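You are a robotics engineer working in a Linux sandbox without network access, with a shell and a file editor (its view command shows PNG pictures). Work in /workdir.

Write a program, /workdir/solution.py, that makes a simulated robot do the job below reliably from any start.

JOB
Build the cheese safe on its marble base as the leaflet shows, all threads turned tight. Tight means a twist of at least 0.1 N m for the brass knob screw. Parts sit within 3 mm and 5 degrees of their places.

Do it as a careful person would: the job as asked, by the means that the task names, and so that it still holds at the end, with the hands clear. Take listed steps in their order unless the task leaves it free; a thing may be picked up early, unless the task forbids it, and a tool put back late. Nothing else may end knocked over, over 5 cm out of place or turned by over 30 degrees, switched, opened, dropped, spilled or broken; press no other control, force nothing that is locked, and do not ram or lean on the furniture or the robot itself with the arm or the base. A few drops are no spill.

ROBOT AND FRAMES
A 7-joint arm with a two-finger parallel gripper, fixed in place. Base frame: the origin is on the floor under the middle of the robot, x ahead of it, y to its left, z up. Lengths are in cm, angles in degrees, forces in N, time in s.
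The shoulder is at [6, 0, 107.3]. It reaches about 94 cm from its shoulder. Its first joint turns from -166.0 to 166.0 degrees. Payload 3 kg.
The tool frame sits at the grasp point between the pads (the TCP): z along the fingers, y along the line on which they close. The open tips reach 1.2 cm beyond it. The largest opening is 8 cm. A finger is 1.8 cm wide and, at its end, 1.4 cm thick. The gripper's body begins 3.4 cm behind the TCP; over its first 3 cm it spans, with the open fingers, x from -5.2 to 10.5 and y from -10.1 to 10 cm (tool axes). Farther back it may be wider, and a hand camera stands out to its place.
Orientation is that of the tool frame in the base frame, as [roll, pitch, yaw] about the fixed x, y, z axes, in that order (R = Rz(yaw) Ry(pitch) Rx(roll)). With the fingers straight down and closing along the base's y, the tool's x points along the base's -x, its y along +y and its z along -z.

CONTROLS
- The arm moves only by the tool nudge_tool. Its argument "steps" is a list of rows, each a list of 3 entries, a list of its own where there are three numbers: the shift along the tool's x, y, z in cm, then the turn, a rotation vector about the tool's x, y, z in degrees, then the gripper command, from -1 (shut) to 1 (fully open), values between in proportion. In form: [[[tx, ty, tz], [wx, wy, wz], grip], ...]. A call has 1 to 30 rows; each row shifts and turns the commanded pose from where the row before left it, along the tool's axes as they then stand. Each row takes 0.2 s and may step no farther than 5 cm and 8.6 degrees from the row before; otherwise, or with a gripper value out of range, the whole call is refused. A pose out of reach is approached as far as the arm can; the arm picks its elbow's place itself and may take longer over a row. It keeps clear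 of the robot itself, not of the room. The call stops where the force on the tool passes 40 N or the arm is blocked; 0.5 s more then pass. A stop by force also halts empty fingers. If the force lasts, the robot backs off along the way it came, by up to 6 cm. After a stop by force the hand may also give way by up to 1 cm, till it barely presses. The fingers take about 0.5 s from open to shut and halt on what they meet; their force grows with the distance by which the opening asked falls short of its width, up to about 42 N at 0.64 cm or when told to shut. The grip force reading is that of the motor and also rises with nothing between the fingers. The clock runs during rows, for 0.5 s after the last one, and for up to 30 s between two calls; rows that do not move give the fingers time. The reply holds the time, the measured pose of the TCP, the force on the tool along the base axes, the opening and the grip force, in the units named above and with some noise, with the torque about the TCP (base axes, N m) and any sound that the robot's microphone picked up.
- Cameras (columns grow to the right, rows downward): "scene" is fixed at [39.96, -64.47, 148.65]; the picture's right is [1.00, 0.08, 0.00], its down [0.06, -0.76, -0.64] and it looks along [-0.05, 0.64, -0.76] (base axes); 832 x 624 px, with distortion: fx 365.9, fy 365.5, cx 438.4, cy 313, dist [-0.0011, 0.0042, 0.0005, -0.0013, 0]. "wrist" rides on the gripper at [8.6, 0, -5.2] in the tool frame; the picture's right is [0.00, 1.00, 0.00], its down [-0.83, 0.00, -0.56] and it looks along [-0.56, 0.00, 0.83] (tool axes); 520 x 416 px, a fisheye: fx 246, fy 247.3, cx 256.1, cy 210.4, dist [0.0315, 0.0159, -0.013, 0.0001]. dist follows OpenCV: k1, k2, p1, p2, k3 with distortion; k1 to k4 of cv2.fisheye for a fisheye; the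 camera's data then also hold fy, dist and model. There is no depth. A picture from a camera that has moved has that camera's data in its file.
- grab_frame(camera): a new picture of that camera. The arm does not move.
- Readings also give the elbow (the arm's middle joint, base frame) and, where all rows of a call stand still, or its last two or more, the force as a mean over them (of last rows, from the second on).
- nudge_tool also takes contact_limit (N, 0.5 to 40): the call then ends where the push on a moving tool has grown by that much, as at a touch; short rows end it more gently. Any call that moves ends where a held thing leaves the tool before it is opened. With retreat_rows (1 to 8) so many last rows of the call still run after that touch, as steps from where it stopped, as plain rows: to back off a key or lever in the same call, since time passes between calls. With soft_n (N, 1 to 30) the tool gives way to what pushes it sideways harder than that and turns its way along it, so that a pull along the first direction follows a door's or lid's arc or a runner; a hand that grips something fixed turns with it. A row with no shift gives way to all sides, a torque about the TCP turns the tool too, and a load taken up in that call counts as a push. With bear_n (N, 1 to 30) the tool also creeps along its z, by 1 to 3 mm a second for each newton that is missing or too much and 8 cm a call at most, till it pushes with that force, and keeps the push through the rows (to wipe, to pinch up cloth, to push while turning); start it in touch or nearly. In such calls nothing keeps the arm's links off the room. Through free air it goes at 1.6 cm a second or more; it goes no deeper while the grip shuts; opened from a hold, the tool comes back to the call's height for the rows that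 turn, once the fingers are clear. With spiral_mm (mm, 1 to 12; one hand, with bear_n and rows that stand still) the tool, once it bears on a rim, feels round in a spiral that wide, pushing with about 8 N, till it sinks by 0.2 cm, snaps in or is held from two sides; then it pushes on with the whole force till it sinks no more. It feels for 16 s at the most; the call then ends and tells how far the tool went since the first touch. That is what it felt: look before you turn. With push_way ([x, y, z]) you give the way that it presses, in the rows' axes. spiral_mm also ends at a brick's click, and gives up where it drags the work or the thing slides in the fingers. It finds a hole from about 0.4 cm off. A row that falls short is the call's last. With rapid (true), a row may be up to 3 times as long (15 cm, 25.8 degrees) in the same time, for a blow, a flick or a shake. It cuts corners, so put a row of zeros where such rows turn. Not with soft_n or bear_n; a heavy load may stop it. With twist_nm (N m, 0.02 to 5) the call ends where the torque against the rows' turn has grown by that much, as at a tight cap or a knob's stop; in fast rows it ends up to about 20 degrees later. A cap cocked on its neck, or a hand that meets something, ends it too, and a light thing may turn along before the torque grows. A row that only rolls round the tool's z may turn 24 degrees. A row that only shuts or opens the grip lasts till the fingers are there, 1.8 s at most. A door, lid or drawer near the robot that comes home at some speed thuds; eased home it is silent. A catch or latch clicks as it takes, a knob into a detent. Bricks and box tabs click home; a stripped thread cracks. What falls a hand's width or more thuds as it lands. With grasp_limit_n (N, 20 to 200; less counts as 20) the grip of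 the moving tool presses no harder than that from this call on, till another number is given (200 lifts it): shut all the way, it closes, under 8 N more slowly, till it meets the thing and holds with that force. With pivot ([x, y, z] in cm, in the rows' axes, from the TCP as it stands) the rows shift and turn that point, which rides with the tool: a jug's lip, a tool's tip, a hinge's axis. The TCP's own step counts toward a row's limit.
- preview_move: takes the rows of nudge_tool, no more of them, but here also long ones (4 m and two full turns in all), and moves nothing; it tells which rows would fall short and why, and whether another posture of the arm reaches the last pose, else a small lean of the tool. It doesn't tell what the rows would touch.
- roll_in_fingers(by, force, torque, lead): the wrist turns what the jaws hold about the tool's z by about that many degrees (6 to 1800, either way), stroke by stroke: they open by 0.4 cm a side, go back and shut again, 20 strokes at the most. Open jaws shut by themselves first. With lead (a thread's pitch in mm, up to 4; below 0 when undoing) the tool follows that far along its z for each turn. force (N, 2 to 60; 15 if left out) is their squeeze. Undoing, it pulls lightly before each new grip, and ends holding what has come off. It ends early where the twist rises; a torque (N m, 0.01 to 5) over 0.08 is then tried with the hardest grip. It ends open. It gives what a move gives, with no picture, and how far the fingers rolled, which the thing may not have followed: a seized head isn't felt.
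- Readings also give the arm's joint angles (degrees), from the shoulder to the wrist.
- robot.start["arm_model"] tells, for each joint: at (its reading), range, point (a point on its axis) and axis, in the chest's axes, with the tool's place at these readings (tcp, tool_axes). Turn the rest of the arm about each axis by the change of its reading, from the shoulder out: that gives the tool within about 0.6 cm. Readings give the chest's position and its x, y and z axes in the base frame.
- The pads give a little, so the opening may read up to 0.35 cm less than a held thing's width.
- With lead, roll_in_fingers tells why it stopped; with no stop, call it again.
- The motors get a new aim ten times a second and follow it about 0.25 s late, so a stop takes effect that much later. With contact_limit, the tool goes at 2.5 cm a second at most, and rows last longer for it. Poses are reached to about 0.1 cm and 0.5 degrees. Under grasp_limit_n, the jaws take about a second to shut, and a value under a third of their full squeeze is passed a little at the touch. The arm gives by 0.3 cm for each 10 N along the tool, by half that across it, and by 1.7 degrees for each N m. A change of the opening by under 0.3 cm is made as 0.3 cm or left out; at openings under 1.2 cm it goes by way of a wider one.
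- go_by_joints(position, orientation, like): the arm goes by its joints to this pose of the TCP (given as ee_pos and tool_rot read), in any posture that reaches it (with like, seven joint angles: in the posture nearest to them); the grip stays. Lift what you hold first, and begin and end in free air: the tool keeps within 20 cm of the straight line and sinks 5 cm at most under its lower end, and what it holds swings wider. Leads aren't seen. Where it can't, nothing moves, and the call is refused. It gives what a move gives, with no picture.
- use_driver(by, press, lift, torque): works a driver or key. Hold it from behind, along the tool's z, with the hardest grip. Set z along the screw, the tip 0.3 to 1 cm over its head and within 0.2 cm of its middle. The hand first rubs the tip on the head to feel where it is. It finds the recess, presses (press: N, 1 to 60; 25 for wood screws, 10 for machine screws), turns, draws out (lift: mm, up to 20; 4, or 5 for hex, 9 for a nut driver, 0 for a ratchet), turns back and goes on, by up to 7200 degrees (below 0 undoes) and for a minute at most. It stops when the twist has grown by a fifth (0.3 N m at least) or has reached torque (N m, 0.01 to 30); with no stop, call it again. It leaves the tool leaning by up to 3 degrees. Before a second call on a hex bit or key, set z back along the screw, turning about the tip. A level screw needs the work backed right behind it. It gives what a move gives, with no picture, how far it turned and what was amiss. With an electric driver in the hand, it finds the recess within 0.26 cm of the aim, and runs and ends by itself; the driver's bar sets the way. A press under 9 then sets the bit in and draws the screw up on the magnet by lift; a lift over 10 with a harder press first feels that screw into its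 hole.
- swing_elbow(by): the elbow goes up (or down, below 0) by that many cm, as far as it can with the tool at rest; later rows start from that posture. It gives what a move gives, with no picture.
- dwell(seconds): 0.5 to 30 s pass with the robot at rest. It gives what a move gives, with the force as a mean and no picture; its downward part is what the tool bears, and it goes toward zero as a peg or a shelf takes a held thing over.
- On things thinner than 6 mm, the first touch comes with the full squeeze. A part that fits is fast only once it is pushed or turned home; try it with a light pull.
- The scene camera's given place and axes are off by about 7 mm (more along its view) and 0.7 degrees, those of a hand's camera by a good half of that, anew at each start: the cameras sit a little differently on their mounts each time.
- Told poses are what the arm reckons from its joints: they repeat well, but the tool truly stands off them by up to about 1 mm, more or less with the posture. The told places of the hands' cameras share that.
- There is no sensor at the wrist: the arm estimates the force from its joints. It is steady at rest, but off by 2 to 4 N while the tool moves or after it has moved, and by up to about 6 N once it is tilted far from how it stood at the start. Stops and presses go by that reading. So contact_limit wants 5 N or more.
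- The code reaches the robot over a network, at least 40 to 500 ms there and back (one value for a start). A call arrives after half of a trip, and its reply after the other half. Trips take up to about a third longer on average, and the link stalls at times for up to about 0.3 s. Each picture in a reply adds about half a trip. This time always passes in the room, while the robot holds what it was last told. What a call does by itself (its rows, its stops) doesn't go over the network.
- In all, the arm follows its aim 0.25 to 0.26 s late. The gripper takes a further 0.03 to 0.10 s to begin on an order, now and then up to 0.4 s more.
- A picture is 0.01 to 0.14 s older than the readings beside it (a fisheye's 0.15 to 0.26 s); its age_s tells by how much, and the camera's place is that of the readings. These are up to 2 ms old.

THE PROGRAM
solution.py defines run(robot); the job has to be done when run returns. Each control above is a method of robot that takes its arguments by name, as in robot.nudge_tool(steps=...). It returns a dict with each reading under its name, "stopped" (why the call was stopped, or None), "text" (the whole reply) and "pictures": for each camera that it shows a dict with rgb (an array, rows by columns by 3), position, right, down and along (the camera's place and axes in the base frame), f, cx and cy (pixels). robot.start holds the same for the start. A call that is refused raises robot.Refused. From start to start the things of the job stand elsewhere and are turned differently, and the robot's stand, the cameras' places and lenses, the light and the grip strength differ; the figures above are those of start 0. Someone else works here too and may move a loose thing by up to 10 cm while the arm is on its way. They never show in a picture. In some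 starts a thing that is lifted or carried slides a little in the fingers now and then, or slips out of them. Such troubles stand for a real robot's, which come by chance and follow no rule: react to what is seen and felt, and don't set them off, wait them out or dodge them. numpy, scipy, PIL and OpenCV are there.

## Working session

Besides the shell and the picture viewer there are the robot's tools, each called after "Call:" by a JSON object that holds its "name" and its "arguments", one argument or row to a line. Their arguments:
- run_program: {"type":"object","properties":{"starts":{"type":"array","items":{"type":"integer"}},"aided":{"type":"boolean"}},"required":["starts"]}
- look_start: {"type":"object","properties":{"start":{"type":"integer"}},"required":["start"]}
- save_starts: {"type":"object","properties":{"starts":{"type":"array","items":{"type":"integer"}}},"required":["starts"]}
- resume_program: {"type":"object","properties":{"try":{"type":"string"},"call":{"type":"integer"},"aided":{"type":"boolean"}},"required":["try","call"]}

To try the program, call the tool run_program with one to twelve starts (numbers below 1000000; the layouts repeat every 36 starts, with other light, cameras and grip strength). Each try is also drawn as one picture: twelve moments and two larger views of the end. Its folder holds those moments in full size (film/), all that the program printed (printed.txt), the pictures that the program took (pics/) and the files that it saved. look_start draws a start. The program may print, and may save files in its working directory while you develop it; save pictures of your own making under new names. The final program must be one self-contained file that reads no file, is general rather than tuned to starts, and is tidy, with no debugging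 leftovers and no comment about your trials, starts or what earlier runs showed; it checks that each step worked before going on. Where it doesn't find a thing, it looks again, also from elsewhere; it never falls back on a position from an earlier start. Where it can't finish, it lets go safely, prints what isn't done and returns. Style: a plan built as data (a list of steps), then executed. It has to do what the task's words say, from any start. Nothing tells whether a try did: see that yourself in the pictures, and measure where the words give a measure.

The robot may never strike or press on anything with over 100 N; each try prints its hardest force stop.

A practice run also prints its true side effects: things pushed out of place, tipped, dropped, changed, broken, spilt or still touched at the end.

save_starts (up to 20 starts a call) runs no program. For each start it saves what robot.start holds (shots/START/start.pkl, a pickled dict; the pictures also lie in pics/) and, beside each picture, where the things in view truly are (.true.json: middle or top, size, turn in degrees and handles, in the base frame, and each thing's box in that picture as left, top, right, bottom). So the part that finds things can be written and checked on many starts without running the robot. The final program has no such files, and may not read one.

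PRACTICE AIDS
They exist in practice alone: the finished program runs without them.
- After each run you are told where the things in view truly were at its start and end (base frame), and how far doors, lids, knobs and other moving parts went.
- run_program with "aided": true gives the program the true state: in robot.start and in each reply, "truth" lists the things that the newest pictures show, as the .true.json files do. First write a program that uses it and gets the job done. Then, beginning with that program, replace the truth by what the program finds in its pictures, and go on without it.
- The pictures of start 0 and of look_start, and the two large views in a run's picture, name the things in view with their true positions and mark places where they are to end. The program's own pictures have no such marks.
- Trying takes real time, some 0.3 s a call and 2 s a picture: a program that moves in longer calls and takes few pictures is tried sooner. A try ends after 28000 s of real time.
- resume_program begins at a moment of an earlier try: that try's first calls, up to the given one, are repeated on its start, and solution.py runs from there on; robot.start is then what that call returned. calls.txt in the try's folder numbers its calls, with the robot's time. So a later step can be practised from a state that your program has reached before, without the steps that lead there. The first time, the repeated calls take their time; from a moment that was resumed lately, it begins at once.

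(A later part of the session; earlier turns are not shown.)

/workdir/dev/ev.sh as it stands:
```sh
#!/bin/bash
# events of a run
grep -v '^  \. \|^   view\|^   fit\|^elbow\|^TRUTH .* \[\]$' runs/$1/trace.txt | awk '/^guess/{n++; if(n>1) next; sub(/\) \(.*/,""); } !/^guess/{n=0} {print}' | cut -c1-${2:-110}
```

Call:
{"name": "run_program", "arguments": {
  "starts": [50,51,52,53,54,56,57,58],
  "aided": true
}}

```text
start 50: the program crashed; ended at 2062 s after 851 calls; force stops 0; side effects: none; picture: runs/065_start50/film.png
truly, at the start (base frame, cm): marble base middle [40.4, 54.4, 82.1], turned 141.0 degrees; beech spacer sleeve middle [59.7, 13.1, 76.1], turned 38.0 degrees; round cheese shelf middle [17.8, 58.4, 75.1], turned -66.0 degrees; grooved post middle [2.5, 69.9, 80.8], turned -51.0 degrees; grooved post middle [6.3, 65.2, 80.8], turned -51.0 degrees; grooved post middle [11.0, 69.0, 80.8], turned -51.0 degrees; grooved post middle [7.2, 73.7, 80.8], turned -51.0 degrees; gauze panel middle [44.0, 30.0, 79.7], turned -51.0 degrees; gauze panel middle [47.1, 32.5, 79.7], turned -51.0 degrees; gauze panel middle [50.2, 35.0, 79.7], turned -51.0 degrees; gauze panel middle [53.3, 37.6, 79.7], turned -51.0 degrees; green safe roof middle [27.8, 76.9, 75.4], turned -132.0 degrees; white china knob middle [30.5, 44.0, 75.0], turned 156.0 degrees; panel holder middle [48.6, 33.8, 75.3], turned -51.0 degrees; cross screwdriver middle [67.8, 28.2, 84.8], turned -137.0 degrees; screwdriver holder middle [65.9, 26.1, 76.2], turned -43.0 degrees
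truly, at the end (base frame, cm): marble base middle [29.2, 60.2, 82.1], turned 147.0 degrees; round cheese shelf middle [29.2, 60.2, 81.5], turned -74.0 degrees; grooved post middle [31.3, 50.6, 80.8], turned 57.0 degrees; grooved post middle [26.9, 70.0, 80.8], turned -122.0 degrees; grooved post middle [19.3, 58.2, 80.8], turned -33.0 degrees; grooved post middle [38.8, 62.4, 80.8], turned 147.0 degrees; gauze panel middle [23.1, 64.1, 81.2], turned 57.0 degrees; gauze panel middle [25.4, 54.4, 81.1], turned 147.0 degrees; gauze panel middle [35.1, 56.5, 81.1], turned 58.0 degrees; gauze panel middle [32.9, 66.2, 81.1], turned 148.0 degrees; green safe roof middle [43.9, 51.5, 77.8], turned 57.0 degrees; white china knob middle [29.2, 41.6, 75.0], turned 151.0 degrees; panel holder middle [49.0, 33.0, 75.3], turned -48.0 degrees; leaflet middle [67.4, 68.4, 87.3], turned -55.0 degrees; screwdriver holder middle [65.9, 26.1, 76.2], turned -43.0 degrees
see how the posts are turned: the stand could not be measured
see how the posts are turned: the stand could not be measured
see how the posts are turned: the stand could not be measured
see how the posts are turned: the stand could not be measured
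slide in panel 1: it slipped out of the fingers
put on the roof: it slipped out of the fingers
put on the roof: the base was not found again
put on the roof: it slipped out of the fingers
put on the roof: the base could not be measured
put on the roof: the hand cannot get at the roof
too many calls

start 51: the program ran to its end; ended at 1172 s after 435 calls; force stops 0; side effects: none; picture: runs/065_start51/film.png
truly, at the start (base frame, cm): marble base middle [47.6, 46.4, 82.1], turned 138.0 degrees; beech spacer sleeve middle [42.8, 32.1, 76.1], turned -180.0 degrees; round cheese shelf middle [26.7, 56.3, 75.1], turned -41.0 degrees; grooved post middle [11.5, 65.1, 80.8], turned -51.0 degrees; grooved post middle [15.3, 60.5, 80.8], turned -51.0 degrees; grooved post middle [20.0, 64.3, 80.8], turned -51.0 degrees; grooved post middle [16.2, 68.9, 80.8], turned -51.0 degrees; gauze panel middle [60.8, 32.8, 79.7], turned -44.0 degrees; gauze panel middle [63.6, 35.7, 79.7], turned -44.0 degrees; gauze panel middle [66.4, 38.5, 79.7], turned -44.0 degrees; gauze panel middle [69.2, 41.4, 79.7], turned -44.0 degrees; green safe roof middle [35.9, 76.8, 75.4], turned 26.0 degrees; white china knob middle [59.4, 19.0, 75.0], turned 116.0 degrees; cross screwdriver middle [74.4, 26.2, 84.8], turned -112.0 degrees; screwdriver holder middle [73.6, 23.5, 76.2], turned -18.0 degrees
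truly, at the end (base frame, cm): marble base middle [47.6, 46.4, 82.1], turned 138.0 degrees; beech spacer sleeve middle [47.5, 46.5, 78.3], turned -163.0 degrees; round cheese shelf middle [47.6, 46.5, 81.5], turned -83.0 degrees; grooved post middle [37.7, 46.0, 80.8], turned -42.0 degrees; grooved post middle [47.1, 56.3, 80.8], turned -132.0 degrees; grooved post middle [48.0, 36.6, 80.8], turned 48.0 degrees; grooved post middle [57.4, 47.0, 80.8], turned 138.0 degrees; gauze panel middle [52.7, 41.8, 81.1], turned 48.0 degrees; gauze panel middle [52.2, 51.6, 81.1], turned 138.0 degrees; green safe roof middle [47.6, 46.4, 87.6], turned 47.0 degrees; white china knob middle [47.6, 46.4, 90.0], turned 132.0 degrees; brass knob screw middle [47.6, 46.4, 90.5], turned 8.0 degrees; cross screwdriver middle [74.4, 25.7, 84.8], turned -131.0 degrees; screwdriver holder middle [73.6, 23.5, 76.2], turned -18.0 degrees; panel holder middle [65.0, 37.1, 75.3], turned -44.0 degrees; leaflet middle [75.7, 58.7, 87.3], turned -50.0 degrees
The cheese safe is built.

start 52: the program ran to its end; ended at 1484 s after 524 calls; force stops 0; side effects: none; picture: runs/065_start52/film.png
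truly, at the start (base frame, cm): marble base middle [46.8, 45.4, 82.1], turned 136.0 degrees; beech spacer sleeve middle [48.8, 21.3, 76.1], turned -74.0 degrees; round cheese shelf middle [24.6, 56.9, 75.1], turned -139.0 degrees; grooved post middle [10.5, 66.2, 80.8], turned -42.0 degrees; grooved post middle [15.0, 62.3, 80.8], turned -42.0 degrees; grooved post middle [18.9, 66.8, 80.8], turned -42.0 degrees; grooved post middle [14.5, 70.7, 80.8], turned -42.0 degrees; gauze panel middle [59.5, 30.0, 79.7], turned -48.0 degrees; gauze panel middle [62.5, 32.6, 79.7], turned -48.0 degrees; gauze panel middle [65.5, 35.3, 79.7], turned -48.0 degrees; gauze panel middle [68.5, 38.0, 79.7], turned -48.0 degrees; green safe roof middle [35.2, 72.9, 75.4], turned -149.0 degrees; white china knob middle [58.3, 19.2, 75.0], turned -140.0 degrees; brass knob screw middle [69.9, 20.0, 78.0], turned -56.0 degrees; post holder middle [14.7, 66.5, 75.1], turned -42.0 degrees
truly, at the end (base frame, cm): marble base middle [46.8, 45.4, 82.1], turned 136.0 degrees; beech spacer sleeve middle [46.8, 45.4, 78.3], turned -59.0 degrees; round cheese shelf middle [46.8, 45.4, 81.5], turned 174.0 degrees; grooved post middle [36.9, 45.3, 80.8], turned -45.0 degrees; grooved post middle [46.7, 55.3, 80.8], turned -134.0 degrees; grooved post middle [46.9, 35.5, 80.8], turned 46.0 degrees; grooved post middle [56.7, 45.5, 80.8], turned -135.0 degrees; gauze panel middle [41.8, 50.3, 81.1], turned 45.0 degrees; gauze panel middle [51.8, 40.5, 81.1], turned 46.0 degrees; gauze panel middle [51.7, 50.5, 81.1], turned 136.0 degrees; green safe roof middle [46.8, 45.4, 87.6], turned -135.0 degrees; white china knob middle [46.8, 45.4, 90.0], turned -131.0 degrees; brass knob screw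 middle [46.8, 45.4, 90.5], turned -156.0 degrees; cross screwdriver middle [74.4, 23.0, 84.8], turned -151.0 degrees; screwdriver holder middle [72.3, 21.6, 76.2], turned -56.0 degrees; panel holder middle [64.0, 34.0, 75.3], turned -48.0 degrees
set post 3: it slipped out of the fingers
set post 4: it slipped out of the fingers
The cheese safe is built.

start 53: the program ran to its end; ended at 1140 s after 450 calls; force stops 0; side effects: none; picture: runs/065_start53/film.png
truly, at the start (base frame, cm): marble base middle [49.6, 42.6, 82.1], turned -36.0 degrees; beech spacer sleeve middle [62.1, 53.6, 76.1], turned 179.0 degrees; round cheese shelf middle [29.5, 47.9, 75.1], turned -41.0 degrees; grooved post middle [14.6, 60.2, 80.8], turned -61.0 degrees; grooved post middle [17.5, 54.9, 80.8], turned -61.0 degrees; grooved post middle [22.8, 57.9, 80.8], turned -61.0 degrees; grooved post middle [19.8, 63.1, 80.8], turned -61.0 degrees; gauze panel middle [67.9, 31.0, 79.7], turned -47.0 degrees; gauze panel middle [70.8, 33.7, 79.7], turned -47.0 degrees; gauze panel middle [73.7, 36.4, 79.7], turned -47.0 degrees; gauze panel middle [76.7, 39.1, 79.7], turned -47.0 degrees; green safe roof middle [34.9, 69.4, 75.4], turned 50.0 degrees; white china knob middle [39.4, 32.1, 75.0], turned 93.0 degrees; cross screwdriver middle [70.2, 13.4, 84.8], turned -139.0 degrees; screwdriver holder middle [68.2, 11.4, 76.2], turned -45.0 degrees
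truly, at the end (base frame, cm): marble base middle [49.6, 42.6, 82.1], turned -36.0 degrees; beech spacer sleeve middle [49.6, 42.6, 78.3], turned 171.0 degrees; round cheese shelf middle [49.6, 42.5, 81.5], turned -77.0 degrees; grooved post middle [51.2, 32.8, 80.8], turned 54.0 degrees; grooved post middle [48.1, 52.3, 80.8], turned -126.0 degrees; grooved post middle [39.9, 41.0, 80.8], turned -36.0 degrees; grooved post middle [59.4, 44.2, 80.8], turned 144.0 degrees; gauze panel middle [44.0, 46.7, 81.1], turned 54.0 degrees; gauze panel middle [45.5, 36.9, 81.1], turned -36.0 degrees; gauze panel middle [55.3, 38.5, 81.1], turned 54.0 degrees; gauze panel middle [53.7, 48.3, 81.1], turned -36.0 degrees; green safe roof middle [49.5, 42.5, 87.6], turned 54.0 degrees; white china knob middle [49.6, 42.6, 90.0], turned 87.0 degrees; brass knob screw middle [49.6, 42.6, 90.5], turned -4.0 degrees; cross screwdriver middle [69.8, 13.3, 84.8], turned -116.0 degrees; screwdriver holder middle [68.2, 11.3, 76.2], turned -44.0 degrees
The cheese safe is built.

start 54: the program crashed; ended at 2261 s after 851 calls; force stops 0; side effects: none; picture: runs/065_start54/film.png
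truly, at the start (base frame, cm): marble base middle [51.4, 43.0, 82.1], turned -44.0 degrees; beech spacer sleeve middle [48.5, 20.7, 76.1], turned -142.0 degrees; round cheese shelf middle [30.8, 50.2, 75.1], turned 37.0 degrees; grooved post middle [16.1, 61.6, 80.8], turned -30.0 degrees; grooved post middle [21.3, 58.6, 80.8], turned -30.0 degrees; grooved post middle [24.3, 63.8, 80.8], turned -30.0 degrees; grooved post middle [19.1, 66.8, 80.8], turned -30.0 degrees; gauze panel middle [64.8, 27.5, 79.7], turned -36.0 degrees; gauze panel middle [67.1, 30.7, 79.7], turned -36.0 degrees; gauze panel middle [69.5, 34.0, 79.7], turned -36.0 degrees; gauze panel middle [71.8, 37.2, 79.7], turned -36.0 degrees; green safe roof middle [40.7, 71.4, 75.4], turned -52.0 degrees; white china knob middle [81.7, 21.5, 75.0], turned -25.0 degrees; post holder middle [20.2, 62.7, 75.1], turned -30.0 degrees
truly, at the end (base frame, cm): marble base middle [54.7, 49.3, 82.1], turned -45.0 degrees; round cheese shelf middle [54.7, 49.3, 81.5], turned -8.0 degrees; grooved post middle [44.7, 49.2, 80.8], turned -45.0 degrees; grooved post middle [54.7, 39.4, 80.8], turned 45.0 degrees; grooved post middle [64.6, 49.3, 80.8], turned 135.0 degrees; gauze panel middle [49.7, 54.2, 81.1], turned 45.0 degrees; gauze panel middle [49.7, 44.3, 81.1], turned 135.0 degrees; gauze panel middle [59.7, 44.3, 81.1], turned 45.0 degrees; gauze panel middle [59.6, 54.2, 81.1], turned 135.0 degrees; green safe roof middle [54.7, 49.3, 87.6], turned -45.0 degrees; white china knob middle [54.7, 49.3, 90.0], turned -100.0 degrees; brass knob screw middle [65.7, 8.4, 78.0], turned -41.0 degrees; screwdriver holder middle [67.7, 10.7, 76.2], turned -41.0 degrees; cross screwdriver middle [69.5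, 12.8, 84.8], turned -136.0 degrees; panel holder middle [68.3, 32.3, 75.3], turned -36.0 degrees
find the base: the base could not be measured
run the screw into the knob: the hand cannot get at the screw or at its place
run the screw into the knob: the hand cannot get at the screw or at its place
run the screw into the knob: the hand cannot get at the screw or at its place
run the screw into the knob: the hand cannot get at the screw or at its place
run the screw into the knob: the hand cannot get at the screw or at its place
run the screw into the knob: the hand cannot get at the screw or at its place
run the screw into the knob: the hand cannot get at the screw or at its place
run the screw into the knob: the hand cannot get at the screw or at its place
run the screw into the knob: the hand cannot get at the screw or at its place
run the screw into the knob: the hand cannot get at the screw or at its place
too many calls

start 56: the program ran to its end; ended at 1334 s after 430 calls; force stops 0; side effects: none; picture: runs/065_start56/film.png
truly, at the start (base frame, cm): marble base middle [42.0, 55.8, 82.1], turned -46.0 degrees; beech spacer sleeve middle [34.8, 39.9, 76.1], turned 58.0 degrees; round cheese shelf middle [18.0, 57.8, 75.1], turned -40.0 degrees; grooved post middle [6.7, 72.4, 80.8], turned -61.0 degrees; grooved post middle [9.7, 67.1, 80.8], turned -61.0 degrees; grooved post middle [14.9, 70.1, 80.8], turned -61.0 degrees; grooved post middle [12.0, 75.3, 80.8], turned -61.0 degrees; gauze panel middle [53.4, 37.0, 79.7], turned -34.0 degrees; gauze panel middle [55.7, 40.3, 79.7], turned -34.0 degrees; gauze panel middle [57.9, 43.6, 79.7], turned -34.0 degrees; gauze panel middle [60.1, 47.0, 79.7], turned -34.0 degrees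; green safe roof middle [32.6, 78.5, 75.4], turned -54.0 degrees; white china knob middle [52.8, 20.7, 75.0], turned 97.0 degrees; brass knob screw middle [68.0, 25.6, 78.0], turned -7.0 degrees; post holder middle [10.8, 71.2, 75.1], turned -61.0 degrees
truly, at the end (base frame, cm): marble base middle [42.0, 55.8, 82.1], turned -46.0 degrees; beech spacer sleeve middle [42.0, 55.7, 78.3], turned 73.0 degrees; round cheese shelf middle [42.0, 55.8, 81.5], turned -52.0 degrees; grooved post middle [41.7, 45.9, 80.8], turned 44.0 degrees; grooved post middle [51.9, 55.5, 80.8], turned 134.0 degrees; gauze panel middle [46.8, 50.7, 81.1], turned 44.0 degrees; gauze panel middle [47.0, 60.6, 81.1], turned 134.0 degrees; green safe roof middle [42.0, 55.8, 87.6], turned -46.0 degrees; white china knob middle [42.0, 55.8, 90.0], turned 140.0 degrees; brass knob screw middle [42.0, 55.8, 90.5], turned 7.0 degrees; cross screwdriver middle [68.6, 30.9, 84.8], turned -114.0 degrees; screwdriver holder middle [68.4, 28.6, 76.2], turned -7.0 degrees; panel holder middle [56.8, 42.0, 75.3], turned -34.0 degrees
The cheese safe is built.

start 57: the program ran to its end; ended at 1277 s after 428 calls; force stops 0; side effects: none; picture: runs/065_start57/film.png
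truly, at the start (base frame, cm): marble base middle [39.8, 40.4, 82.1], turned -50.0 degrees; beech spacer sleeve middle [54.3, 62.1, 76.1], turned -2.0 degrees; round cheese shelf middle [10.8, 68.4, 75.1], turned -62.0 degrees; grooved post middle [16.5, 52.4, 80.8], turned -56.0 degrees; grooved post middle [19.8, 47.4, 80.8], turned -56.0 degrees; grooved post middle [24.8, 50.7, 80.8], turned -56.0 degrees; grooved post middle [21.5, 55.7, 80.8], turned -56.0 degrees; gauze panel middle [53.6, 25.9, 79.7], turned -55.0 degrees; gauze panel middle [56.8, 28.2, 79.7], turned -55.0 degrees; gauze panel middle [60.1, 30.4, 79.7], turned -55.0 degrees; gauze panel middle [63.4, 32.7, 79.7], turned -55.0 degrees; green safe roof middle [33.7, 64.4, 75.4], turned -49.0 degrees; white china knob middle [45.4, 22.3, 75.0], turned -145.0 degrees; brass knob screw middle [73.9, 18.8, 78.0], turned -26.0 degrees; post holder middle [20.6, 51.5, 75.1], turned -56.0 degrees; panel holder middle [58.5, 29.3, 75.3], turned -55.0 degrees
truly, at the end (base frame, cm): marble base middle [39.8, 40.4, 82.1], turned -50.0 degrees; beech spacer sleeve middle [39.8, 40.4, 78.3], turned 10.0 degrees; round cheese shelf middle [39.8, 40.4, 81.5], turned -88.0 degrees; grooved post middle [30.0, 41.2, 80.8], turned -50.0 degrees; grooved post middle [40.6, 50.3, 80.8], turned -140.0 degrees; grooved post middle [39.0, 30.5, 80.8], turned 40.0 degrees; grooved post middle [49.7, 39.6, 80.8], turned 130.0 degrees; gauze panel middle [35.3, 45.7, 81.1], turned 40.0 degrees; gauze panel middle [34.5, 35.8, 81.1], turned 130.0 degrees; gauze panel middle [44.3, 35.0, 81.1], turned 41.0 degrees; green safe roof middle [39.8, 40.3, 87.6], turned -50.0 degrees; white china knob middle [39.8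, 40.4, 90.0], turned -166.0 degrees; brass knob screw middle [39.8, 40.4, 90.5], turned -7.0 degrees; cross screwdriver middle [76.4, 23.9, 84.8], turned -120.0 degrees; screwdriver holder middle [75.2, 21.4, 76.2], turned -26.0 degrees; panel holder middle [58.5, 29.3, 75.3], turned -55.0 degrees
The cheese safe is built.

start 58: the program ran to its end; ended at 1180 s after 429 calls; force stops 0; side effects: none; picture: runs/065_start58/film.png
truly, at the start (base frame, cm): marble base middle [46.7, 39.6, 82.1], turned -45.0 degrees; beech spacer sleeve middle [53.2, 10.0, 76.1], turned -38.0 degrees; round cheese shelf middle [26.0, 43.8, 75.1], turned 29.0 degrees; grooved post middle [11.9, 55.2, 80.8], turned -36.0 degrees; grooved post middle [16.7, 51.6, 80.8], turned -36.0 degrees; grooved post middle [20.2, 56.5, 80.8], turned -36.0 degrees; grooved post middle [15.4, 60.0, 80.8], turned -36.0 degrees; gauze panel middle [62.7, 25.0, 79.7], turned -39.0 degrees; gauze panel middle [65.2, 28.1, 79.7], turned -39.0 degrees; gauze panel middle [67.7, 31.3, 79.7], turned -39.0 degrees; gauze panel middle [70.2, 34.4, 79.7], turned -39.0 degrees; green safe roof middle [30.5, 68.8, 75.4], turned 124.0 degrees; white china knob middle [51.7, 20.6, 75.0], turned 133.0 degrees; post holder middle [16.1, 55.8, 75.1], turned -36.0 degrees
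truly, at the end (base frame, cm): marble base middle [46.7, 39.6, 82.1], turned -45.0 degrees; beech spacer sleeve middle [46.7, 39.6, 78.3], turned 8.0 degrees; round cheese shelf middle [46.7, 39.6, 81.5], turned -15.0 degrees; grooved post middle [36.8, 39.6, 80.8], turned -45.0 degrees; grooved post middle [46.7, 49.5, 80.8], turned -135.0 degrees; grooved post middle [46.7, 29.7, 80.8], turned 45.0 degrees; grooved post middle [56.6, 39.6, 80.8], turned 135.0 degrees; gauze panel middle [41.8, 44.6, 81.1], turned 45.0 degrees; gauze panel middle [51.7, 34.6, 81.1], turned 45.0 degrees; gauze panel middle [51.6, 44.6, 81.1], turned -45.0 degrees; green safe roof middle [46.7, 39.6, 87.6], turned 135.0 degrees; white china knob middle [46.7, 39.6, 90.0], turned -149.0 degrees; brass knob screw middle [46.7, 39.6, 90.5], turned 10.0 degrees; cross screwdriver middle [73.5, 16.8, 84.8], turned -115.0 degrees; screwdriver holder middle [72.6, 14.4, 76.2], turned -20.0 degrees; panel holder middle [66.5, 29.7, 75.3], turned -39.0 degrees
The cheese safe is built.
```

```bash
cd /workdir && bash dev/ev.sh 065_start54 140 | awk '/STEP run the screw/{p=1} p' | head -12; grep -n "fit" runs/065_start54/trace.txt | awk -F: '$1>0' | grep "block" | head -14 | cut -c1-170; echo; head -22 runs/065_start54/trace.txt | grep -v view | cut -c1-200; grep "calibration" runs/065_start54/trace.txt | cut -c1-200
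```

```text
STEP run the screw into the knob call 383 cpu 57
grasp screw yaw -50.0 tilt 10.0 (0.38, 10.0, 0.0) [0.   0.   2.76] to base 0.0
grasp screw yaw -50.0 tilt 10.0 (0.38, 10.0, 0.0) [0.   0.   2.76] to base 0.0
grasp screw yaw -50.0 tilt 10.0 (0.38, 10.0, 0.0) [0.   0.   2.76] to base 0.0
grasp screw yaw -50.0 tilt 10.0 (0.38, 10.0, 0.0) [0.   0.   2.76] to base 0.0
grasp screw yaw -50.0 tilt 10.0 (0.38, 10.0, 0.0) [0.   0.   2.76] to base 0.0
grasp screw yaw -50.0 tilt 10.0 (0.38, 10.0, 0.0) [0.   0.   2.76] to base 0.0
grasp screw yaw -50.0 tilt 10.0 (0.38, 10.0, 0.0) [0.   0.   2.76] to base 0.0
grasp screw yaw -50.0 tilt 10.0 (0.38, 10.0, 0.0) [0.   0.   2.76] to base 0.0
TROUBLE run the screw into the knob the hand cannot get at the screw or at its place
SNAP run the screw into the knob#19 call 448
grasp screw yaw -50.0 tilt 10.0 (0.38, 10.0, 0.0) [0.   0.   2.76] to base 0.0
118:   fit 16  block [25, 24, 29, 26] q0.75 n526 [ 0.2  -0.23  0.    0.    0.   -0.06] | [67.7  10.77 73.98] -42.06 T [0.   0.07 0.03] -1 tilt 0
652:   fit 151  block [122] q0.82 n121 [-0.07 -0.03 -0.01  0.    0.    0.35] | [67.63 10.74 73.98] -41.71 T [-0.07  0.04  0.03] -1 tilt 0
655:   fit 152  block [123] q0.43 n103 [-0.05 -0.02 -0.04  0.    0.    0.04] | [67.59 10.71 73.94] -41.68 T [-0.11  0.01 -0.01] -1 tilt 0
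660:   fit 153  block [124] q0.77 n121 [ 0.01 -0.02 -0.    0.    0.    0.01] | [67.64 10.72 73.98] -41.7 T [-0.06  0.02  0.03] -1 tilt 0
663:   fit 154  block [125] q0.58 n104 [-0.02 -0.03 -0.04  0.    0.   -0.05] | [67.63 10.69 73.94] -41.75 T [-0.07 -0.01 -0.01] -1 tilt 0
668:   fit 155  block [126] q0.75 n121 [-0.02  0.01 -0.01  0.    0.   -0.02] | [67.62 10.72 73.98] -41.73 T [-0.08  0.02  0.03] -1 tilt 0
671:   fit 156  block [127] q0.42 n104 [-0.05 -0.01 -0.04  0.    0.   -0.04] | [67.58 10.71 73.94] -41.77 T [-0.12  0.01 -0.01] -1 tilt 0
676:   fit 157  block [128] q0.80 n121 [ 0.    0.02 -0.    0.    0.    0.08] | [67.62 10.74 73.98] -41.65 T [-0.08  0.04  0.03] -1 tilt 0
679:   fit 158  block [129] q0.46 n103 [-0.11  0.09 -0.01  0.    0.    2.69] | [67.51 10.83 73.97] -38.96 T [-0.19  0.13  0.02] 2 tilt 0
684:   fit 159  block [130] q0.75 n121 [ 0.02  0.01 -0.    0.    0.    0.1 ] | [67.64 10.75 73.98] -41.55 T [-0.06  0.05  0.03] -1 tilt 0
687:   fit 160  block [131] q0.54 n102 [-0.06 -0.08 -0.05  0.    0.    0.28] | [67.58 10.67 73.94] -41.27 T [-0.12 -0.03 -0.01] -0 tilt 0
692:   fit 161  block [132] q0.81 n121 [-0.03 -0.01 -0.01  0.    0.    0.17] | [67.62 10.74 73.98] -41.38 T [-0.08  0.04  0.03] -0 tilt 0
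695:   fit 162  block [133] q0.44 n103 [-0.04 -0.03 -0.05  0.    0.   -0.27] | [67.58 10.71 73.94] -41.65 T [-0.12  0.01 -0.01] -1 tilt 0
700:   fit 163  block [134] q0.74 n121 [ 0.01  0.01 -0.    0.    0.   -0.08] | [67.63 10.75 73.98] -41.47 T [-0.07  0.05  0.03] -0 tilt 0

  . 0 0.0 [10.19, 44.14, 105.08] [179.9, 0.0, -179.9] [0.0, 0.0, 0.0]  8.0 
STEP find the base call 0 cpu 1
  . 1 4.2 [33.52, 39.29, 108.04] [-179.8, -8.0, -125.1] [0.48, 1.06, -0.97]  8.0 
  . 3 7.9 [18.45, 46.39, 107.96] [-179.9, -7.9, -104.9] [-0.09, 1.99, 0.89]  8.0 
  . 5 11.6 [1.82, 47.82, 107.98] [-179.9, -8.0, -85.3] [1.3, 1.22, -1.44]  8.0 
  . 7 15.7 [11.92, 67.71, 105.95] [-179.9, -15.1, -95.1] [-0.02, 0.07, -1.17]  8.0 
  . 9 19.7 [34.74, 61.67, 106.01] [179.7, -15.1, -114.7] [1.31, 2.07, -0.95]  8.0 
  . 11 23.7 [54.03, 48.09, 106.03] [-179.7, -15.0, -134.9] [-0.13, 1.76, 0.01]  8.0 
  . 13 27.8 [67.52, 28.77, 105.97] [179.8, -15.0, -154.8] [0.23, 0.39, -1.69]  8.0 
  . 15 31.9 [73.68, 6.02, 105.99] [180.0, -15.1, -174.9] [0.96, 2.02, -0.37]  8.0 
  . 17 35.9 [71.64, -17.55, 105.98] [-179.8, -15.3, 165.0] [0.29, 0.57, 0.41]  8.0 
  . 19 39.9 [49.42, -20.21, 107.98] [-179.8, -7.9, 154.9] [-0.97, 1.23, 0.45]  8.0 
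calibration [-0.13  0.37  0.33 -0.21  0.26  0.35  0.6   0.12 -0.27 -0.26  0.03 -0.04] 0.95 [51.02 42.49 74.18]
calibration [-0.11  0.39  0.31 -0.23  0.13  0.57  0.69  0.06 -0.19 -0.56  0.04 -0.06] 0.92 [54.15 48.78 74.13]
calibration [-0.12  0.41  0.28 -0.23  0.14  0.57  0.01  0.   -0.01  0.01  0.04 -0.08] 0.92 [54.59 49.32 73.99]
```

```bash
cd /workdir && bash dev/ev.sh 065_start50 140 | grep -v "^down\|^width\|^grooves\|^turned\|^grasp post\|^grasp panel" | awk '/STEP slide the sleeve/{p=1} p' | head -120
```

```text
STEP slide the sleeve over the rod call 42 cpu 27
grasp sleeve yaw 10.0 tilt 0.0 (1.0, 0.0, 0.0) [0.  0.  3.3] to base 0.0
STEP slide the shelf over the rod call 64 cpu 29
grasp shelf yaw 70.0 tilt 0.0 (1.0, 0.0, 0.0) [0.  0.  2.1] to base 0.0
STEP make room to work call 85 cpu 30
STEP see how the posts are turned call 85 cpu 30
find again stand
find stand [(1.35, array([ 6.67, 69.45, 74.04]))]
find again stand
find stand [(1.28, array([ 6.66, 69.45, 74.04])), (0.84, array([ 8.96, 66.65, 74.04]))]
find again stand
find stand [(1.33, array([ 6.66, 69.47, 74.04]))]
TROUBLE see how the posts are turned the stand could not be measured
SNAP see how the posts are turned#6 call 114
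find again stand
find stand [(1.26, array([ 6.67, 69.46, 74.04])), (0.87, array([ 8.99, 66.63, 74.04]))]
find again stand
find stand [(1.28, array([ 6.67, 69.47, 74.04])), (0.86, array([ 9.01, 66.63, 74.04]))]
find again stand
find stand [(1.22, array([ 6.67, 69.45, 74.04]))]
TROUBLE see how the posts are turned the stand could not be measured
SNAP see how the posts are turned#7 call 146
find again stand
find stand [(1.36, array([ 6.67, 69.45, 74.04]))]
find again stand
find stand [(1.31, array([ 6.67, 69.45, 74.04])), (0.91, array([ 9.01, 66.57, 74.04]))]
find again stand
find stand [(1.27, array([ 6.65, 69.46, 74.04])), (0.88, array([ 8.97, 66.63, 74.04]))]
find again stand
find stand [(1.31, array([ 6.65, 69.45, 74.04]))]
find again stand
find stand [(1.35, array([ 6.66, 69.47, 74.04]))]
TROUBLE see how the posts are turned the stand could not be measured
SNAP see how the posts are turned#8 call 194
find again stand
find stand [(1.35, array([ 6.69, 69.45, 74.04]))]
find again stand
find stand [(1.3, array([ 6.66, 69.44, 74.04])), (0.88, array([ 9.  , 66.58, 74.04]))]
find again stand
find stand [(1.31, array([ 6.68, 69.46, 74.04]))]
find again stand
find stand [(1.3, array([ 6.67, 69.48, 74.04])), (0.91, array([10.81, 64.59, 74.04]))]
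TROUBLE see how the posts are turned the stand could not be measured
SNAP see how the posts are turned#9 call 234
find again stand
find stand [(1.3, array([ 6.66, 69.47, 74.04])), (0.87, array([ 9.  , 66.6 , 74.04]))]
STEP set post 1 call 253 cpu 48
STEP set post 2 call 277 cpu 49
STEP set post 3 call 298 cpu 50
STEP set post 4 call 320 cpu 52
stuck post [0. 0. 0.] [ 0.02 -0.05 -0.1 ]
STEP check the posts call 346 cpu 53
STEP slide in panel 1 call 353 cpu 54
TROUBLE slide in panel 1 it slipped out of the fingers
SNAP slide in panel 1#16 call 367
STEP slide in panel 2 call 394 cpu 56
STEP slide in panel 3 call 425 cpu 58
STEP slide in panel 4 call 448 cpu 60
STEP put on the roof call 471 cpu 62
grasp roof yaw 30.0 tilt 10.0 (1.0, 10.0, 0.0) [0.   0.   2.66] to base 0.0
MOVED roof [27.8 76.9 75.4] -> [31.6 83.7 75.4] calls 477 478
grasp roof yaw 30.0 tilt 10.0 (1.0, 10.0, 0.0) [0.   0.   2.66] to base 0.0
find again roof
find roof [(1.93, array([31.54, 83.71, 74.04]))]
grasp roof yaw -160.0 tilt 40.0 (0.98, 40.0, 0.0) [0.   0.   2.82] to base 0.0
MOVED base [40.4 54.4 82.1] -> [39.6 50.3 82.1] calls 500 501
MOVED base [39.6 50.3 82.1] -> [38.5 48.6 82.1] calls 501 502
MOVED knob [30.1 43.3 75. ] -> [29.2 41.6 75. ] calls 501 502
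find again base
find base []
TROUBLE put on the roof it slipped out of the fingers
SNAP put on the roof#21 call 512
find again base
find base []
find base []
TROUBLE put on the roof the base was not found again
SNAP put on the roof#22 call 552
TRACE roof [37.83 42.74 74.34]
TRUTH roof [([53.2, 38.9, 78.0], 56.0, 0)]
guess roof (0.12, 0.45) 672 [56.96 44.62 78.  ] 0.12 (0.45, 0.4, 0.41
TRUTH roof [([53.2, 38.9, 78.0], 56.0, 0)]
grasp roof yaw -110.0 tilt 0.0 (0.99, 0.08, 0.08) [0.   0.   2.55] to base 0.0
find again base
find base []
find base [(0.89, array([74.  , 52.33, 74.04]))]
MOVED base [38.5 48.6 82.1] -> [33.  57.9 82.1] calls 627 628
find again base
find base []
MOVED base [33.  57.9 82.1] -> [29.2 60.2 82.1] calls 636 637
TROUBLE put on the roof it slipped out of the fingers
SNAP put on the roof#23 call 639
find again knob
find knob [(1.71, array([29.17, 41.65, 74.04]))]
find again base
find base [(1.33, array([82.99, 72.05, 74.04]))]
find again base
find base [(1.31, array([86.56, 65.6 , 74.04]))]
find again base
find base [(1.27, array([84.06, 66.03, 74.04]))]
TROUBLE put on the roof the base could not be measured
SNAP put on the roof#24 call 689
find again base
find base []
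find base [(0.83, array([29.08, 60.3 , 74.04]))]
find again base
find base [(0.89, array([29.09, 60.3 , 74.04]))]
TRACE roof [45.07 49.38 74.34]
TRUTH roof [([43.9, 51.5, 77.8], 57.0, 1)]
guess roof (0.13, 0.6) 126 [48.02 58.17 76.08] 179.74 (0.35, 0.6, 0.16
TRUTH roof [([43.9, 51.5, 77.8], 57.0, 1)]
make way base [0. 0. 0.] -inf 1.33
TROUBLE put on the roof the hand cannot get at the roof
SNAP put on the roof#25 call 778
find again roof
TRACE roof [48.06 58.57 74.34]
TRUTH roof [([43.9, 51.5, 77.8], 57.0, 1)]
guess roof (0.16, 0.43) 395 [44.61 53.22 83.67] 110.18 (0.32, 0.43, 0.39
TRUTH roof [([43.9, 51.5, 77.8], 57.0, 1)]
guess roof (0.16, 0.48) 196 [46.82 60.3  83.86] 120.72 (0.36, 0.37, 0.48, 0.46
TRUTH roof [([43.9, 51.5, 77.8], 57.0, 1)]
```

```bash
cd /workdir && awk '/tilt 40.0 \(0.98/{p=1} /SNAP put on the roof#21/{p=0} p' runs/065_start50/trace.txt | grep -v "view" | cut -c1-175 | head -50; cat src/e_search.py | sed -n 1,188p
```

```text
grasp roof yaw -160.0 tilt 40.0 (0.98, 40.0, 0.0) [0.   0.   2.82] to base 0.0
  . 491 1046.4 [30.33, 79.44, 98.73] [-179.7, 9.7, -104.0] [0.47, 1.05, 0.58]  8.0 
  . 492 1053.2 [30.4, 80.85, 98.72] [179.4, -37.0, 55.7] [1.0, 2.0, 1.7]  8.0 
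  . 493 1055.4 [30.4, 81.0, 98.72] [180.0, -40.1, 66.1] [-0.18, 0.67, 2.14]  8.0 
   fit 197  roof [166] q0.97 n176 [ 0.02 -0.04 -0.02  0.    0.    0.04] | [31.59 83.63 74.02] 46.05 T [-0.01 -0.07  0.02] -180 tilt 0
  . 495 1064.2 [30.48, 80.93, 80.31] [180.0, -40.1, 66.1] [0.61, 1.15, 1.65]  8.0 
   fit 198  roof [167] q1.00 n143 [ 0.02  0.04 -0.05  0.    0.   -0.  ] | [31.61 83.67 73.99] 46.05 T [ 0.01 -0.03 -0.01] -180 tilt 0
  . 497 1065.9 [30.48, 80.93, 80.31] [180.0, -40.1, 66.1] [0.57, 1.07, 1.58]  6.4 
  . 498 1067.3 [30.48, 80.93, 80.31] [180.0, -40.1, 66.1] [0.57, 1.07, 1.59]  6.4 
  . 499 1070.4 [31.67, 83.6, 76.87] [180.0, -40.1, 66.1] [-0.21, 0.45, 1.97]  6.4 
  . 500 1071.8 [31.66, 83.61, 76.87] [-180.0, -40.1, 65.9] [-0.8, 0.46, 2.12]  4.29 
width roof 4.29
MOVED base [40.4 54.4 82.1] -> [39.6 50.3 82.1] calls 500 501
  . 501 1078.9 [39.88, 58.57, 95.66] [-179.2, -39.2, -78.5] [3.3, 12.3, -0.6]  4.24 
MOVED base [39.6 50.3 82.1] -> [38.5 48.6 82.1] calls 501 502
MOVED knob [30.1 43.3 75. ] -> [29.2 41.6 75. ] calls 501 502
  . 502 1084.5 [49.02, 51.6, 99.78] [-180.0, -40.4, 161.8] [0.63, 1.07, -1.64]  4.23 
   fit 199  base [168] q0.44 n18 [ 1.68 -0.43 -0.    0.    0.    4.47] | [42.08 54.02 74.04] 56.24 T [3.58 5.42 0.01] -89 tilt 0
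find again base
  . 504 1091.5 [31.47, 54.8, 106.02] [-179.9, -7.9, -122.3] [0.47, 2.06, -1.4]  4.23 
  . 506 1097.1 [45.2, 62.05, 106.02] [179.9, -8.2, -142.1] [0.39, 0.13, -2.01]  4.23 
  . 508 1102.6 [44.64, 46.45, 106.01] [-179.9, -8.1, -122.3] [0.35, 1.37, -0.87]  4.23 
   fit 200  base [170, 171, 169] q0.30 n1304 [-0.07  0.02  0.    0.    0.   -0.97] | [36.68 48.02 74.04] 70.8 T [-1.82 -0.58  0.02] -74 tilt 0
   fit 201  base [169, 171, 170] q0.27 n1211 [ 0.13 -0.07  0.    0.    0.    1.17] | [21.88 43.43 74.04] 62.95 T [-16.62  -5.17   0.02] -82 tilt 0
   fit 202  base [171, 170, 169] q0.39 n1352 [-0.28  1.75  0.    0.    0.    3.58] | [37.22 46.75 74.04] 55.35 T [-1.28 -1.85  0.02] -90 tilt 0
find base []
  . 510 1109.4 [36.99, 41.51, 91.99] [-179.8, -7.9, -124.2] [-0.3, 0.2, 3.4]  0.0 stopped in row 14: the held thing left the tool; the commanded pose is now the measured on
TROUBLE put on the roof it slipped out of the fingers
  . 511 1110.5 [37.0, 41.51, 92.03] [-179.9, -8.0, -124.2] [-0.27, 0.34, 3.48]  0.0 
  . 512 1112.8 [36.96, 41.5, 94.46] [-179.9, -8.0, -124.2] [0.09, 0.3, 0.6]  0.0 


# ------------------------------------------------------------------------------------ search

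CELL = 0.25


def tints(rgb):
    """Brightness, greenness and blueness on a log scale, where light adds a constant to each."""
    red, green, blue = np.moveaxis(np.log(np.maximum(rgb, 0) + 6), -1, 0)
    return np.stack([(red + green + blue) / 3, green - red, blue - green], -1)


def materials(view, table_tint):
    """How much each pixel looks like each material, from 0 to 255, judged against the table's wood."""
    light, green, blue = np.moveaxis(tints(view.image) - table_tint, -1, 0)

    def ramp(value, low, high):
        return np.clip((value - low) / (high - low), 0, 1)

    lit = ramp(light, -1.3, -0.8)
    shares = {"white": lit * ramp(blue + green, 0.08, 0.2) * ramp(blue, 0.02, 0.1) * ramp(blue, 0.6, 0.45),
              "green": lit * ramp(green - 0.5 * blue, 0.14, 0.28),
              "orange": lit * ramp(blue + green, -0.3, -0.55),
              "blue": ramp(blue, 0.4, 0.6) * ramp(green, 0.1, 0.25),
              "dark": ramp(light, -0.45, -1.1),
              "beech": ramp(light, -0.3, 0) * ramp(green, -0.015, -0.05) * ramp(blue, -0.35, -0.2),
              "wood": lit * ramp(abs(blue), 0.16, 0.08) * ramp(abs(green), 0.12, 0.06),
              "light": ramp(light, -1.5, 1.5), "cool": ramp(blue, -0.6, 0.6)}
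    return {name: (255 * share).astype(np.uint8) for name, share in shares.items()}


def patch(outer, inner=0.0, at=((0, 0),)):
    """Points between two outlines about each centre; an outline is a radius or a rectangle's sides."""
    ticks = np.arange(-100, 101) * CELL
    points = np.stack(np.meshgrid(ticks, ticks), -1).reshape(-1, 2)

    def within(size):
        if np.isscalar(size):
            return np.linalg.norm(points, axis=1) < size
        return (np.abs(points) < np.array(size) / 2).all(1)

    return np.vstack([points[within(outer) & ~within(inner)] + centre for centre in at])


def leaflet_looks():
    looks = [("wood", 0, patch((40, 2), at=[(0, -2)]), 0.4), ("white", 0, patch((40, 2), at=[(0, -2)]), -0.6)]
    for z in (2.2, 4.5, 10.7):
        y = z / np.tan(np.radians(LEAFLET_SLOPE))
        looks += [("white", z, patch((41, 1.2), at=[(0, y)]), 0.2),
                  ("white", z, patch((2, 1.2), at=[(-19.5, y), (19.5, y)]), 0.15),
                  ("white", z, patch((2, 1.2), at=[(-23, y), (23, y)]), -0.15)]
    return looks


# For each thing: the turn after which it looks the same, the least score that counts as a find, and
# what it shows from above, as (material, height, points, weight).
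LOOKS = {
    "base": (90, 0.2, [("white", SLAB, patch((17.8, 17.8), 6.5), 0.9),
                       ("white", SLAB, patch((23, 23), (20, 20)), -0.9),
                       ("dark", SLAB, patch((1.6, 1.6), at=CORNERS), 0.3)]),
    "roof": (90, 0.5, [("green", ROOF_PLATE, patch((17.5, 17.5)), 1.0),
                       ("green", ROOF_PLATE, patch((22, 22), (19, 19)), -0.8)]),
    "rack": (180, 0.2, [("orange", RACK_HIGH, patch((14.6, 15.6)), 0.7),
                        ("orange", RACK_HIGH, patch((19, 20), (16.5, 17.5)), -0.5),
                        ("green", SEAT + PANEL_HIGH, patch((12.5, 0.6), at=SLOTS), 0.6)]),
    "block": (360, 0.4, [("orange", BLOCK_HIGH, patch((5.6, 10.6)), 0.8),
                         ("orange", BLOCK_HIGH, patch((9, 14), (7, 12)), -0.5),
                         ("blue", 20.0, patch(1.3, at=[(0, 3.2)]), 0.7)]),
    "stand": (90, 0.2, [("orange", SLAB, patch((10.6, 10.6)), 0.8),
                        ("orange", SLAB, patch((15, 15), (12.5, 12.5)), -0.8),
                        ("beech", SEAT + POST_HIGH, patch((1.8, 1.8), at=PITS), 0.3)]),
    "shelf": (36, 0.25, [("beech", 0.6, patch(5.2, 2), 0.5), ("beech", 0.6, patch(7, 5.8), -0.5),
                         ("dark", 0.6, patch(0.3, at=[3.6 * toward(a)[:2] for a in range(0, 360, 36)]), 0.5),
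                         ("dark", 0.6, patch(5.2, 2), -0.8), ("dark", SHELF_HIGH, patch(0.6), 0.4)]),
    "leaflet": (360, 0.45, leaflet_looks()),
    "knob": (0, 0.4, [("white", KNOB_HIGH, patch(1.5, 0.5), 1.0), ("white", KNOB_HIGH, patch(3.8, 2.6), -1.2)]),
    "sleeve": (0, 0.3, [("dark", SLEEVE_HIGH, patch(0.6), 1.0), ("dark", SLEEVE_HIGH, patch(1.2, 0.9), -0.9),
                        ("beech", SLEEVE_HIGH, patch(1.2, 0.9), 0.3)]),
}


class Chart:
    """Several views laid over each other on level planes, to find things by what they show there."""

    def __init__(self, views, table_tint, table_z, low, high):
        self.views, self.table_z, self.low = views, table_z, np.round(low)
        ticks = [np.arange(a, b) + 1.5 * CELL for a, b in zip(self.low, high)]
        self.nodes = np.stack(np.meshgrid(*ticks), -1)
        self.size = tuple(round(len(t) / CELL) for t in ticks)
        self.places = self.low + CELL * np.stack(np.meshgrid(*map(np.arange, self.size)), -1)
        self.images = [materials(view, table_tint) for view in views]
        self.layers = {}

    def layer(self, material, height):
        """A material on a level plane, as a mean over the views that favours those from above."""
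        if (material, height) not in self.layers:
            points = np.dstack([self.nodes, np.full(self.nodes.shape[:2], self.table_z + height)])
            total, weights = 0, 2e-3
            for view, image in zip(self.views, self.images):
                steep = np.maximum(unit(view.camera.p - points)[..., 2], 0) ** 4
                shown = steep > 0.002
                shown[shown] = view.shows(points[shown])
                weight = cv2.resize(cv2.erode((steep * shown).astype(np.float32), None), self.size)
                uv = cv2.resize(view.project(points).astype(np.float32), self.size)
                total = total + weight * cv2.remap(image[material], uv, None, cv2.INTER_LINEAR)
                weights = weights + weight
            self.layers[material, height] = total / weights / 255
        return self.layers[material, height]

    def scores(self, looks, yaw):
        """How well a thing with that heading would explain the pictures, for each place."""
        kernels = {}
        for material, height, points, weight in looks:
            cells = np.round(points @ turn(yaw * Z)[:2, :2].T / CELL).astype(int)
            kernels.setdefault((material, height), []).append(np.c_[cells, np.full(len(cells), weight / len(cells))])
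        total = 0
        for key, entries in kernels.items():
            entries = np.vstack(entries)
            cells = entries[:, :2].astype(int)
            half = np.abs(cells).max(0)
            kernel = np.zeros(2 * half[::-1] + 1, np.float32)
            np.add.at(kernel, tuple((cells + half).T[::-1]), entries[:, 2])
            total = total + cv2.filter2D(self.layer(*key), -1, kernel, borderType=cv2.BORDER_CONSTANT)
        return total

    def candidates(self, looks, yaws, allowed, count):
        """The best-scoring upright poses where the mask allows, as (score, pose)."""
        best, best_yaw = np.full(self.size[::-1], -9.0), np.zeros(self.size[::-1])
        for yaw in yaws:
            score = self.scores(looks, yaw)
            best_yaw[score > best] = yaw
            best = np.maximum(best, score)
        best[~allowed] = -9
        found = []
        for _ in range(count):
            at = np.unravel_index(best.argmax(), best.shape)
            found.append((best[at], Pose.upright([*self.places[at], self.table_z], best_yaw[at])))
            best[np.linalg.norm(self.places - self.places[at], axis=-1) < 3] = -9
        return found

    def within(self, points):
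        """The mask of the points' convex outline."""
        mask = np.zeros(self.size[::-1], np.uint8)
        cv2.fillConvexPoly(mask, cv2.convexHull(((points[:, :2] - self.low) / CELL).astype(np.int32)), 1)
        return mask > 0

    def table_poses(self):
        """Where the table's outline shows best."""
        slope = sum(np.hypot(*np.gradient(cv2.GaussianBlur(self.layer(material, 0), (0, 0), 3)))
                    for material in ("light", "cool"))
        self.layers["edge", 0] = slope / (slope + 0.005)
        rim, inward = TABLE.rows[:, :2], TABLE.rows[:, 6:8]
        looks = [("edge", 0, rim, 1.0), ("edge", 0, np.vstack([rim + by * inward for by in (2.5, 4)]), -1.0)]
        return [pose for _, pose in self.candidates(looks, range(180), self.places[..., 0] > 25, 5)]


def spots_in_reach(nearest, z):
    return np.array([around(r, a, z) for r in range(nearest, 92, 2) for a in np.arange(-30, 100, 1.5)])


def table_height_of(views):
    """The level at which the views agree best in their colours."""
    images = [tints(cv2.GaussianBlur(view.image, (0, 0), 2)) * np.float32([0.3, 1, 1]) for view in views]
    level = spots_in_reach(46, 0)

    def discord(z):
        points = level + z * Z
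        seen = np.array([view.shows(points) & (unit(view.camera.p - points)[:, 2] > 0.55) for view in views])
        samples = np.array([view.sample(view.project(points)[None], image)[0]
                            for view, image in zip(views, images)])
        count = np.maximum(seen.sum(0), 1)
        mean = (seen[..., None] * samples).sum(0) / count[:, None]
        return (seen * np.linalg.norm(samples - mean, axis=-1)).sum() / (count - 1).sum()

    return min(np.arange(58.0, 90.0), key=discord)


def table_tint_of(views, z):
    """The commonest tint on the table's plane within the arm's reach."""
    points = spots_in_reach(56, z)
    samples = np.vstack([tints(view.sample(view.project(points)[None])[0])[
        view.shows(points) & (unit(view.camera.p - points)[:, 2] > 0.7)] for view in views])
    tint = np.median(samples[samples[:, 2] < np.percentile(samples[:, 2], 70)], 0)
    for _ in range(4):
        tint = np.median(samples[(np.abs(samples - tint) < (0.4, 0.06, 0.08)).all(1)], 0)
    return tint
```

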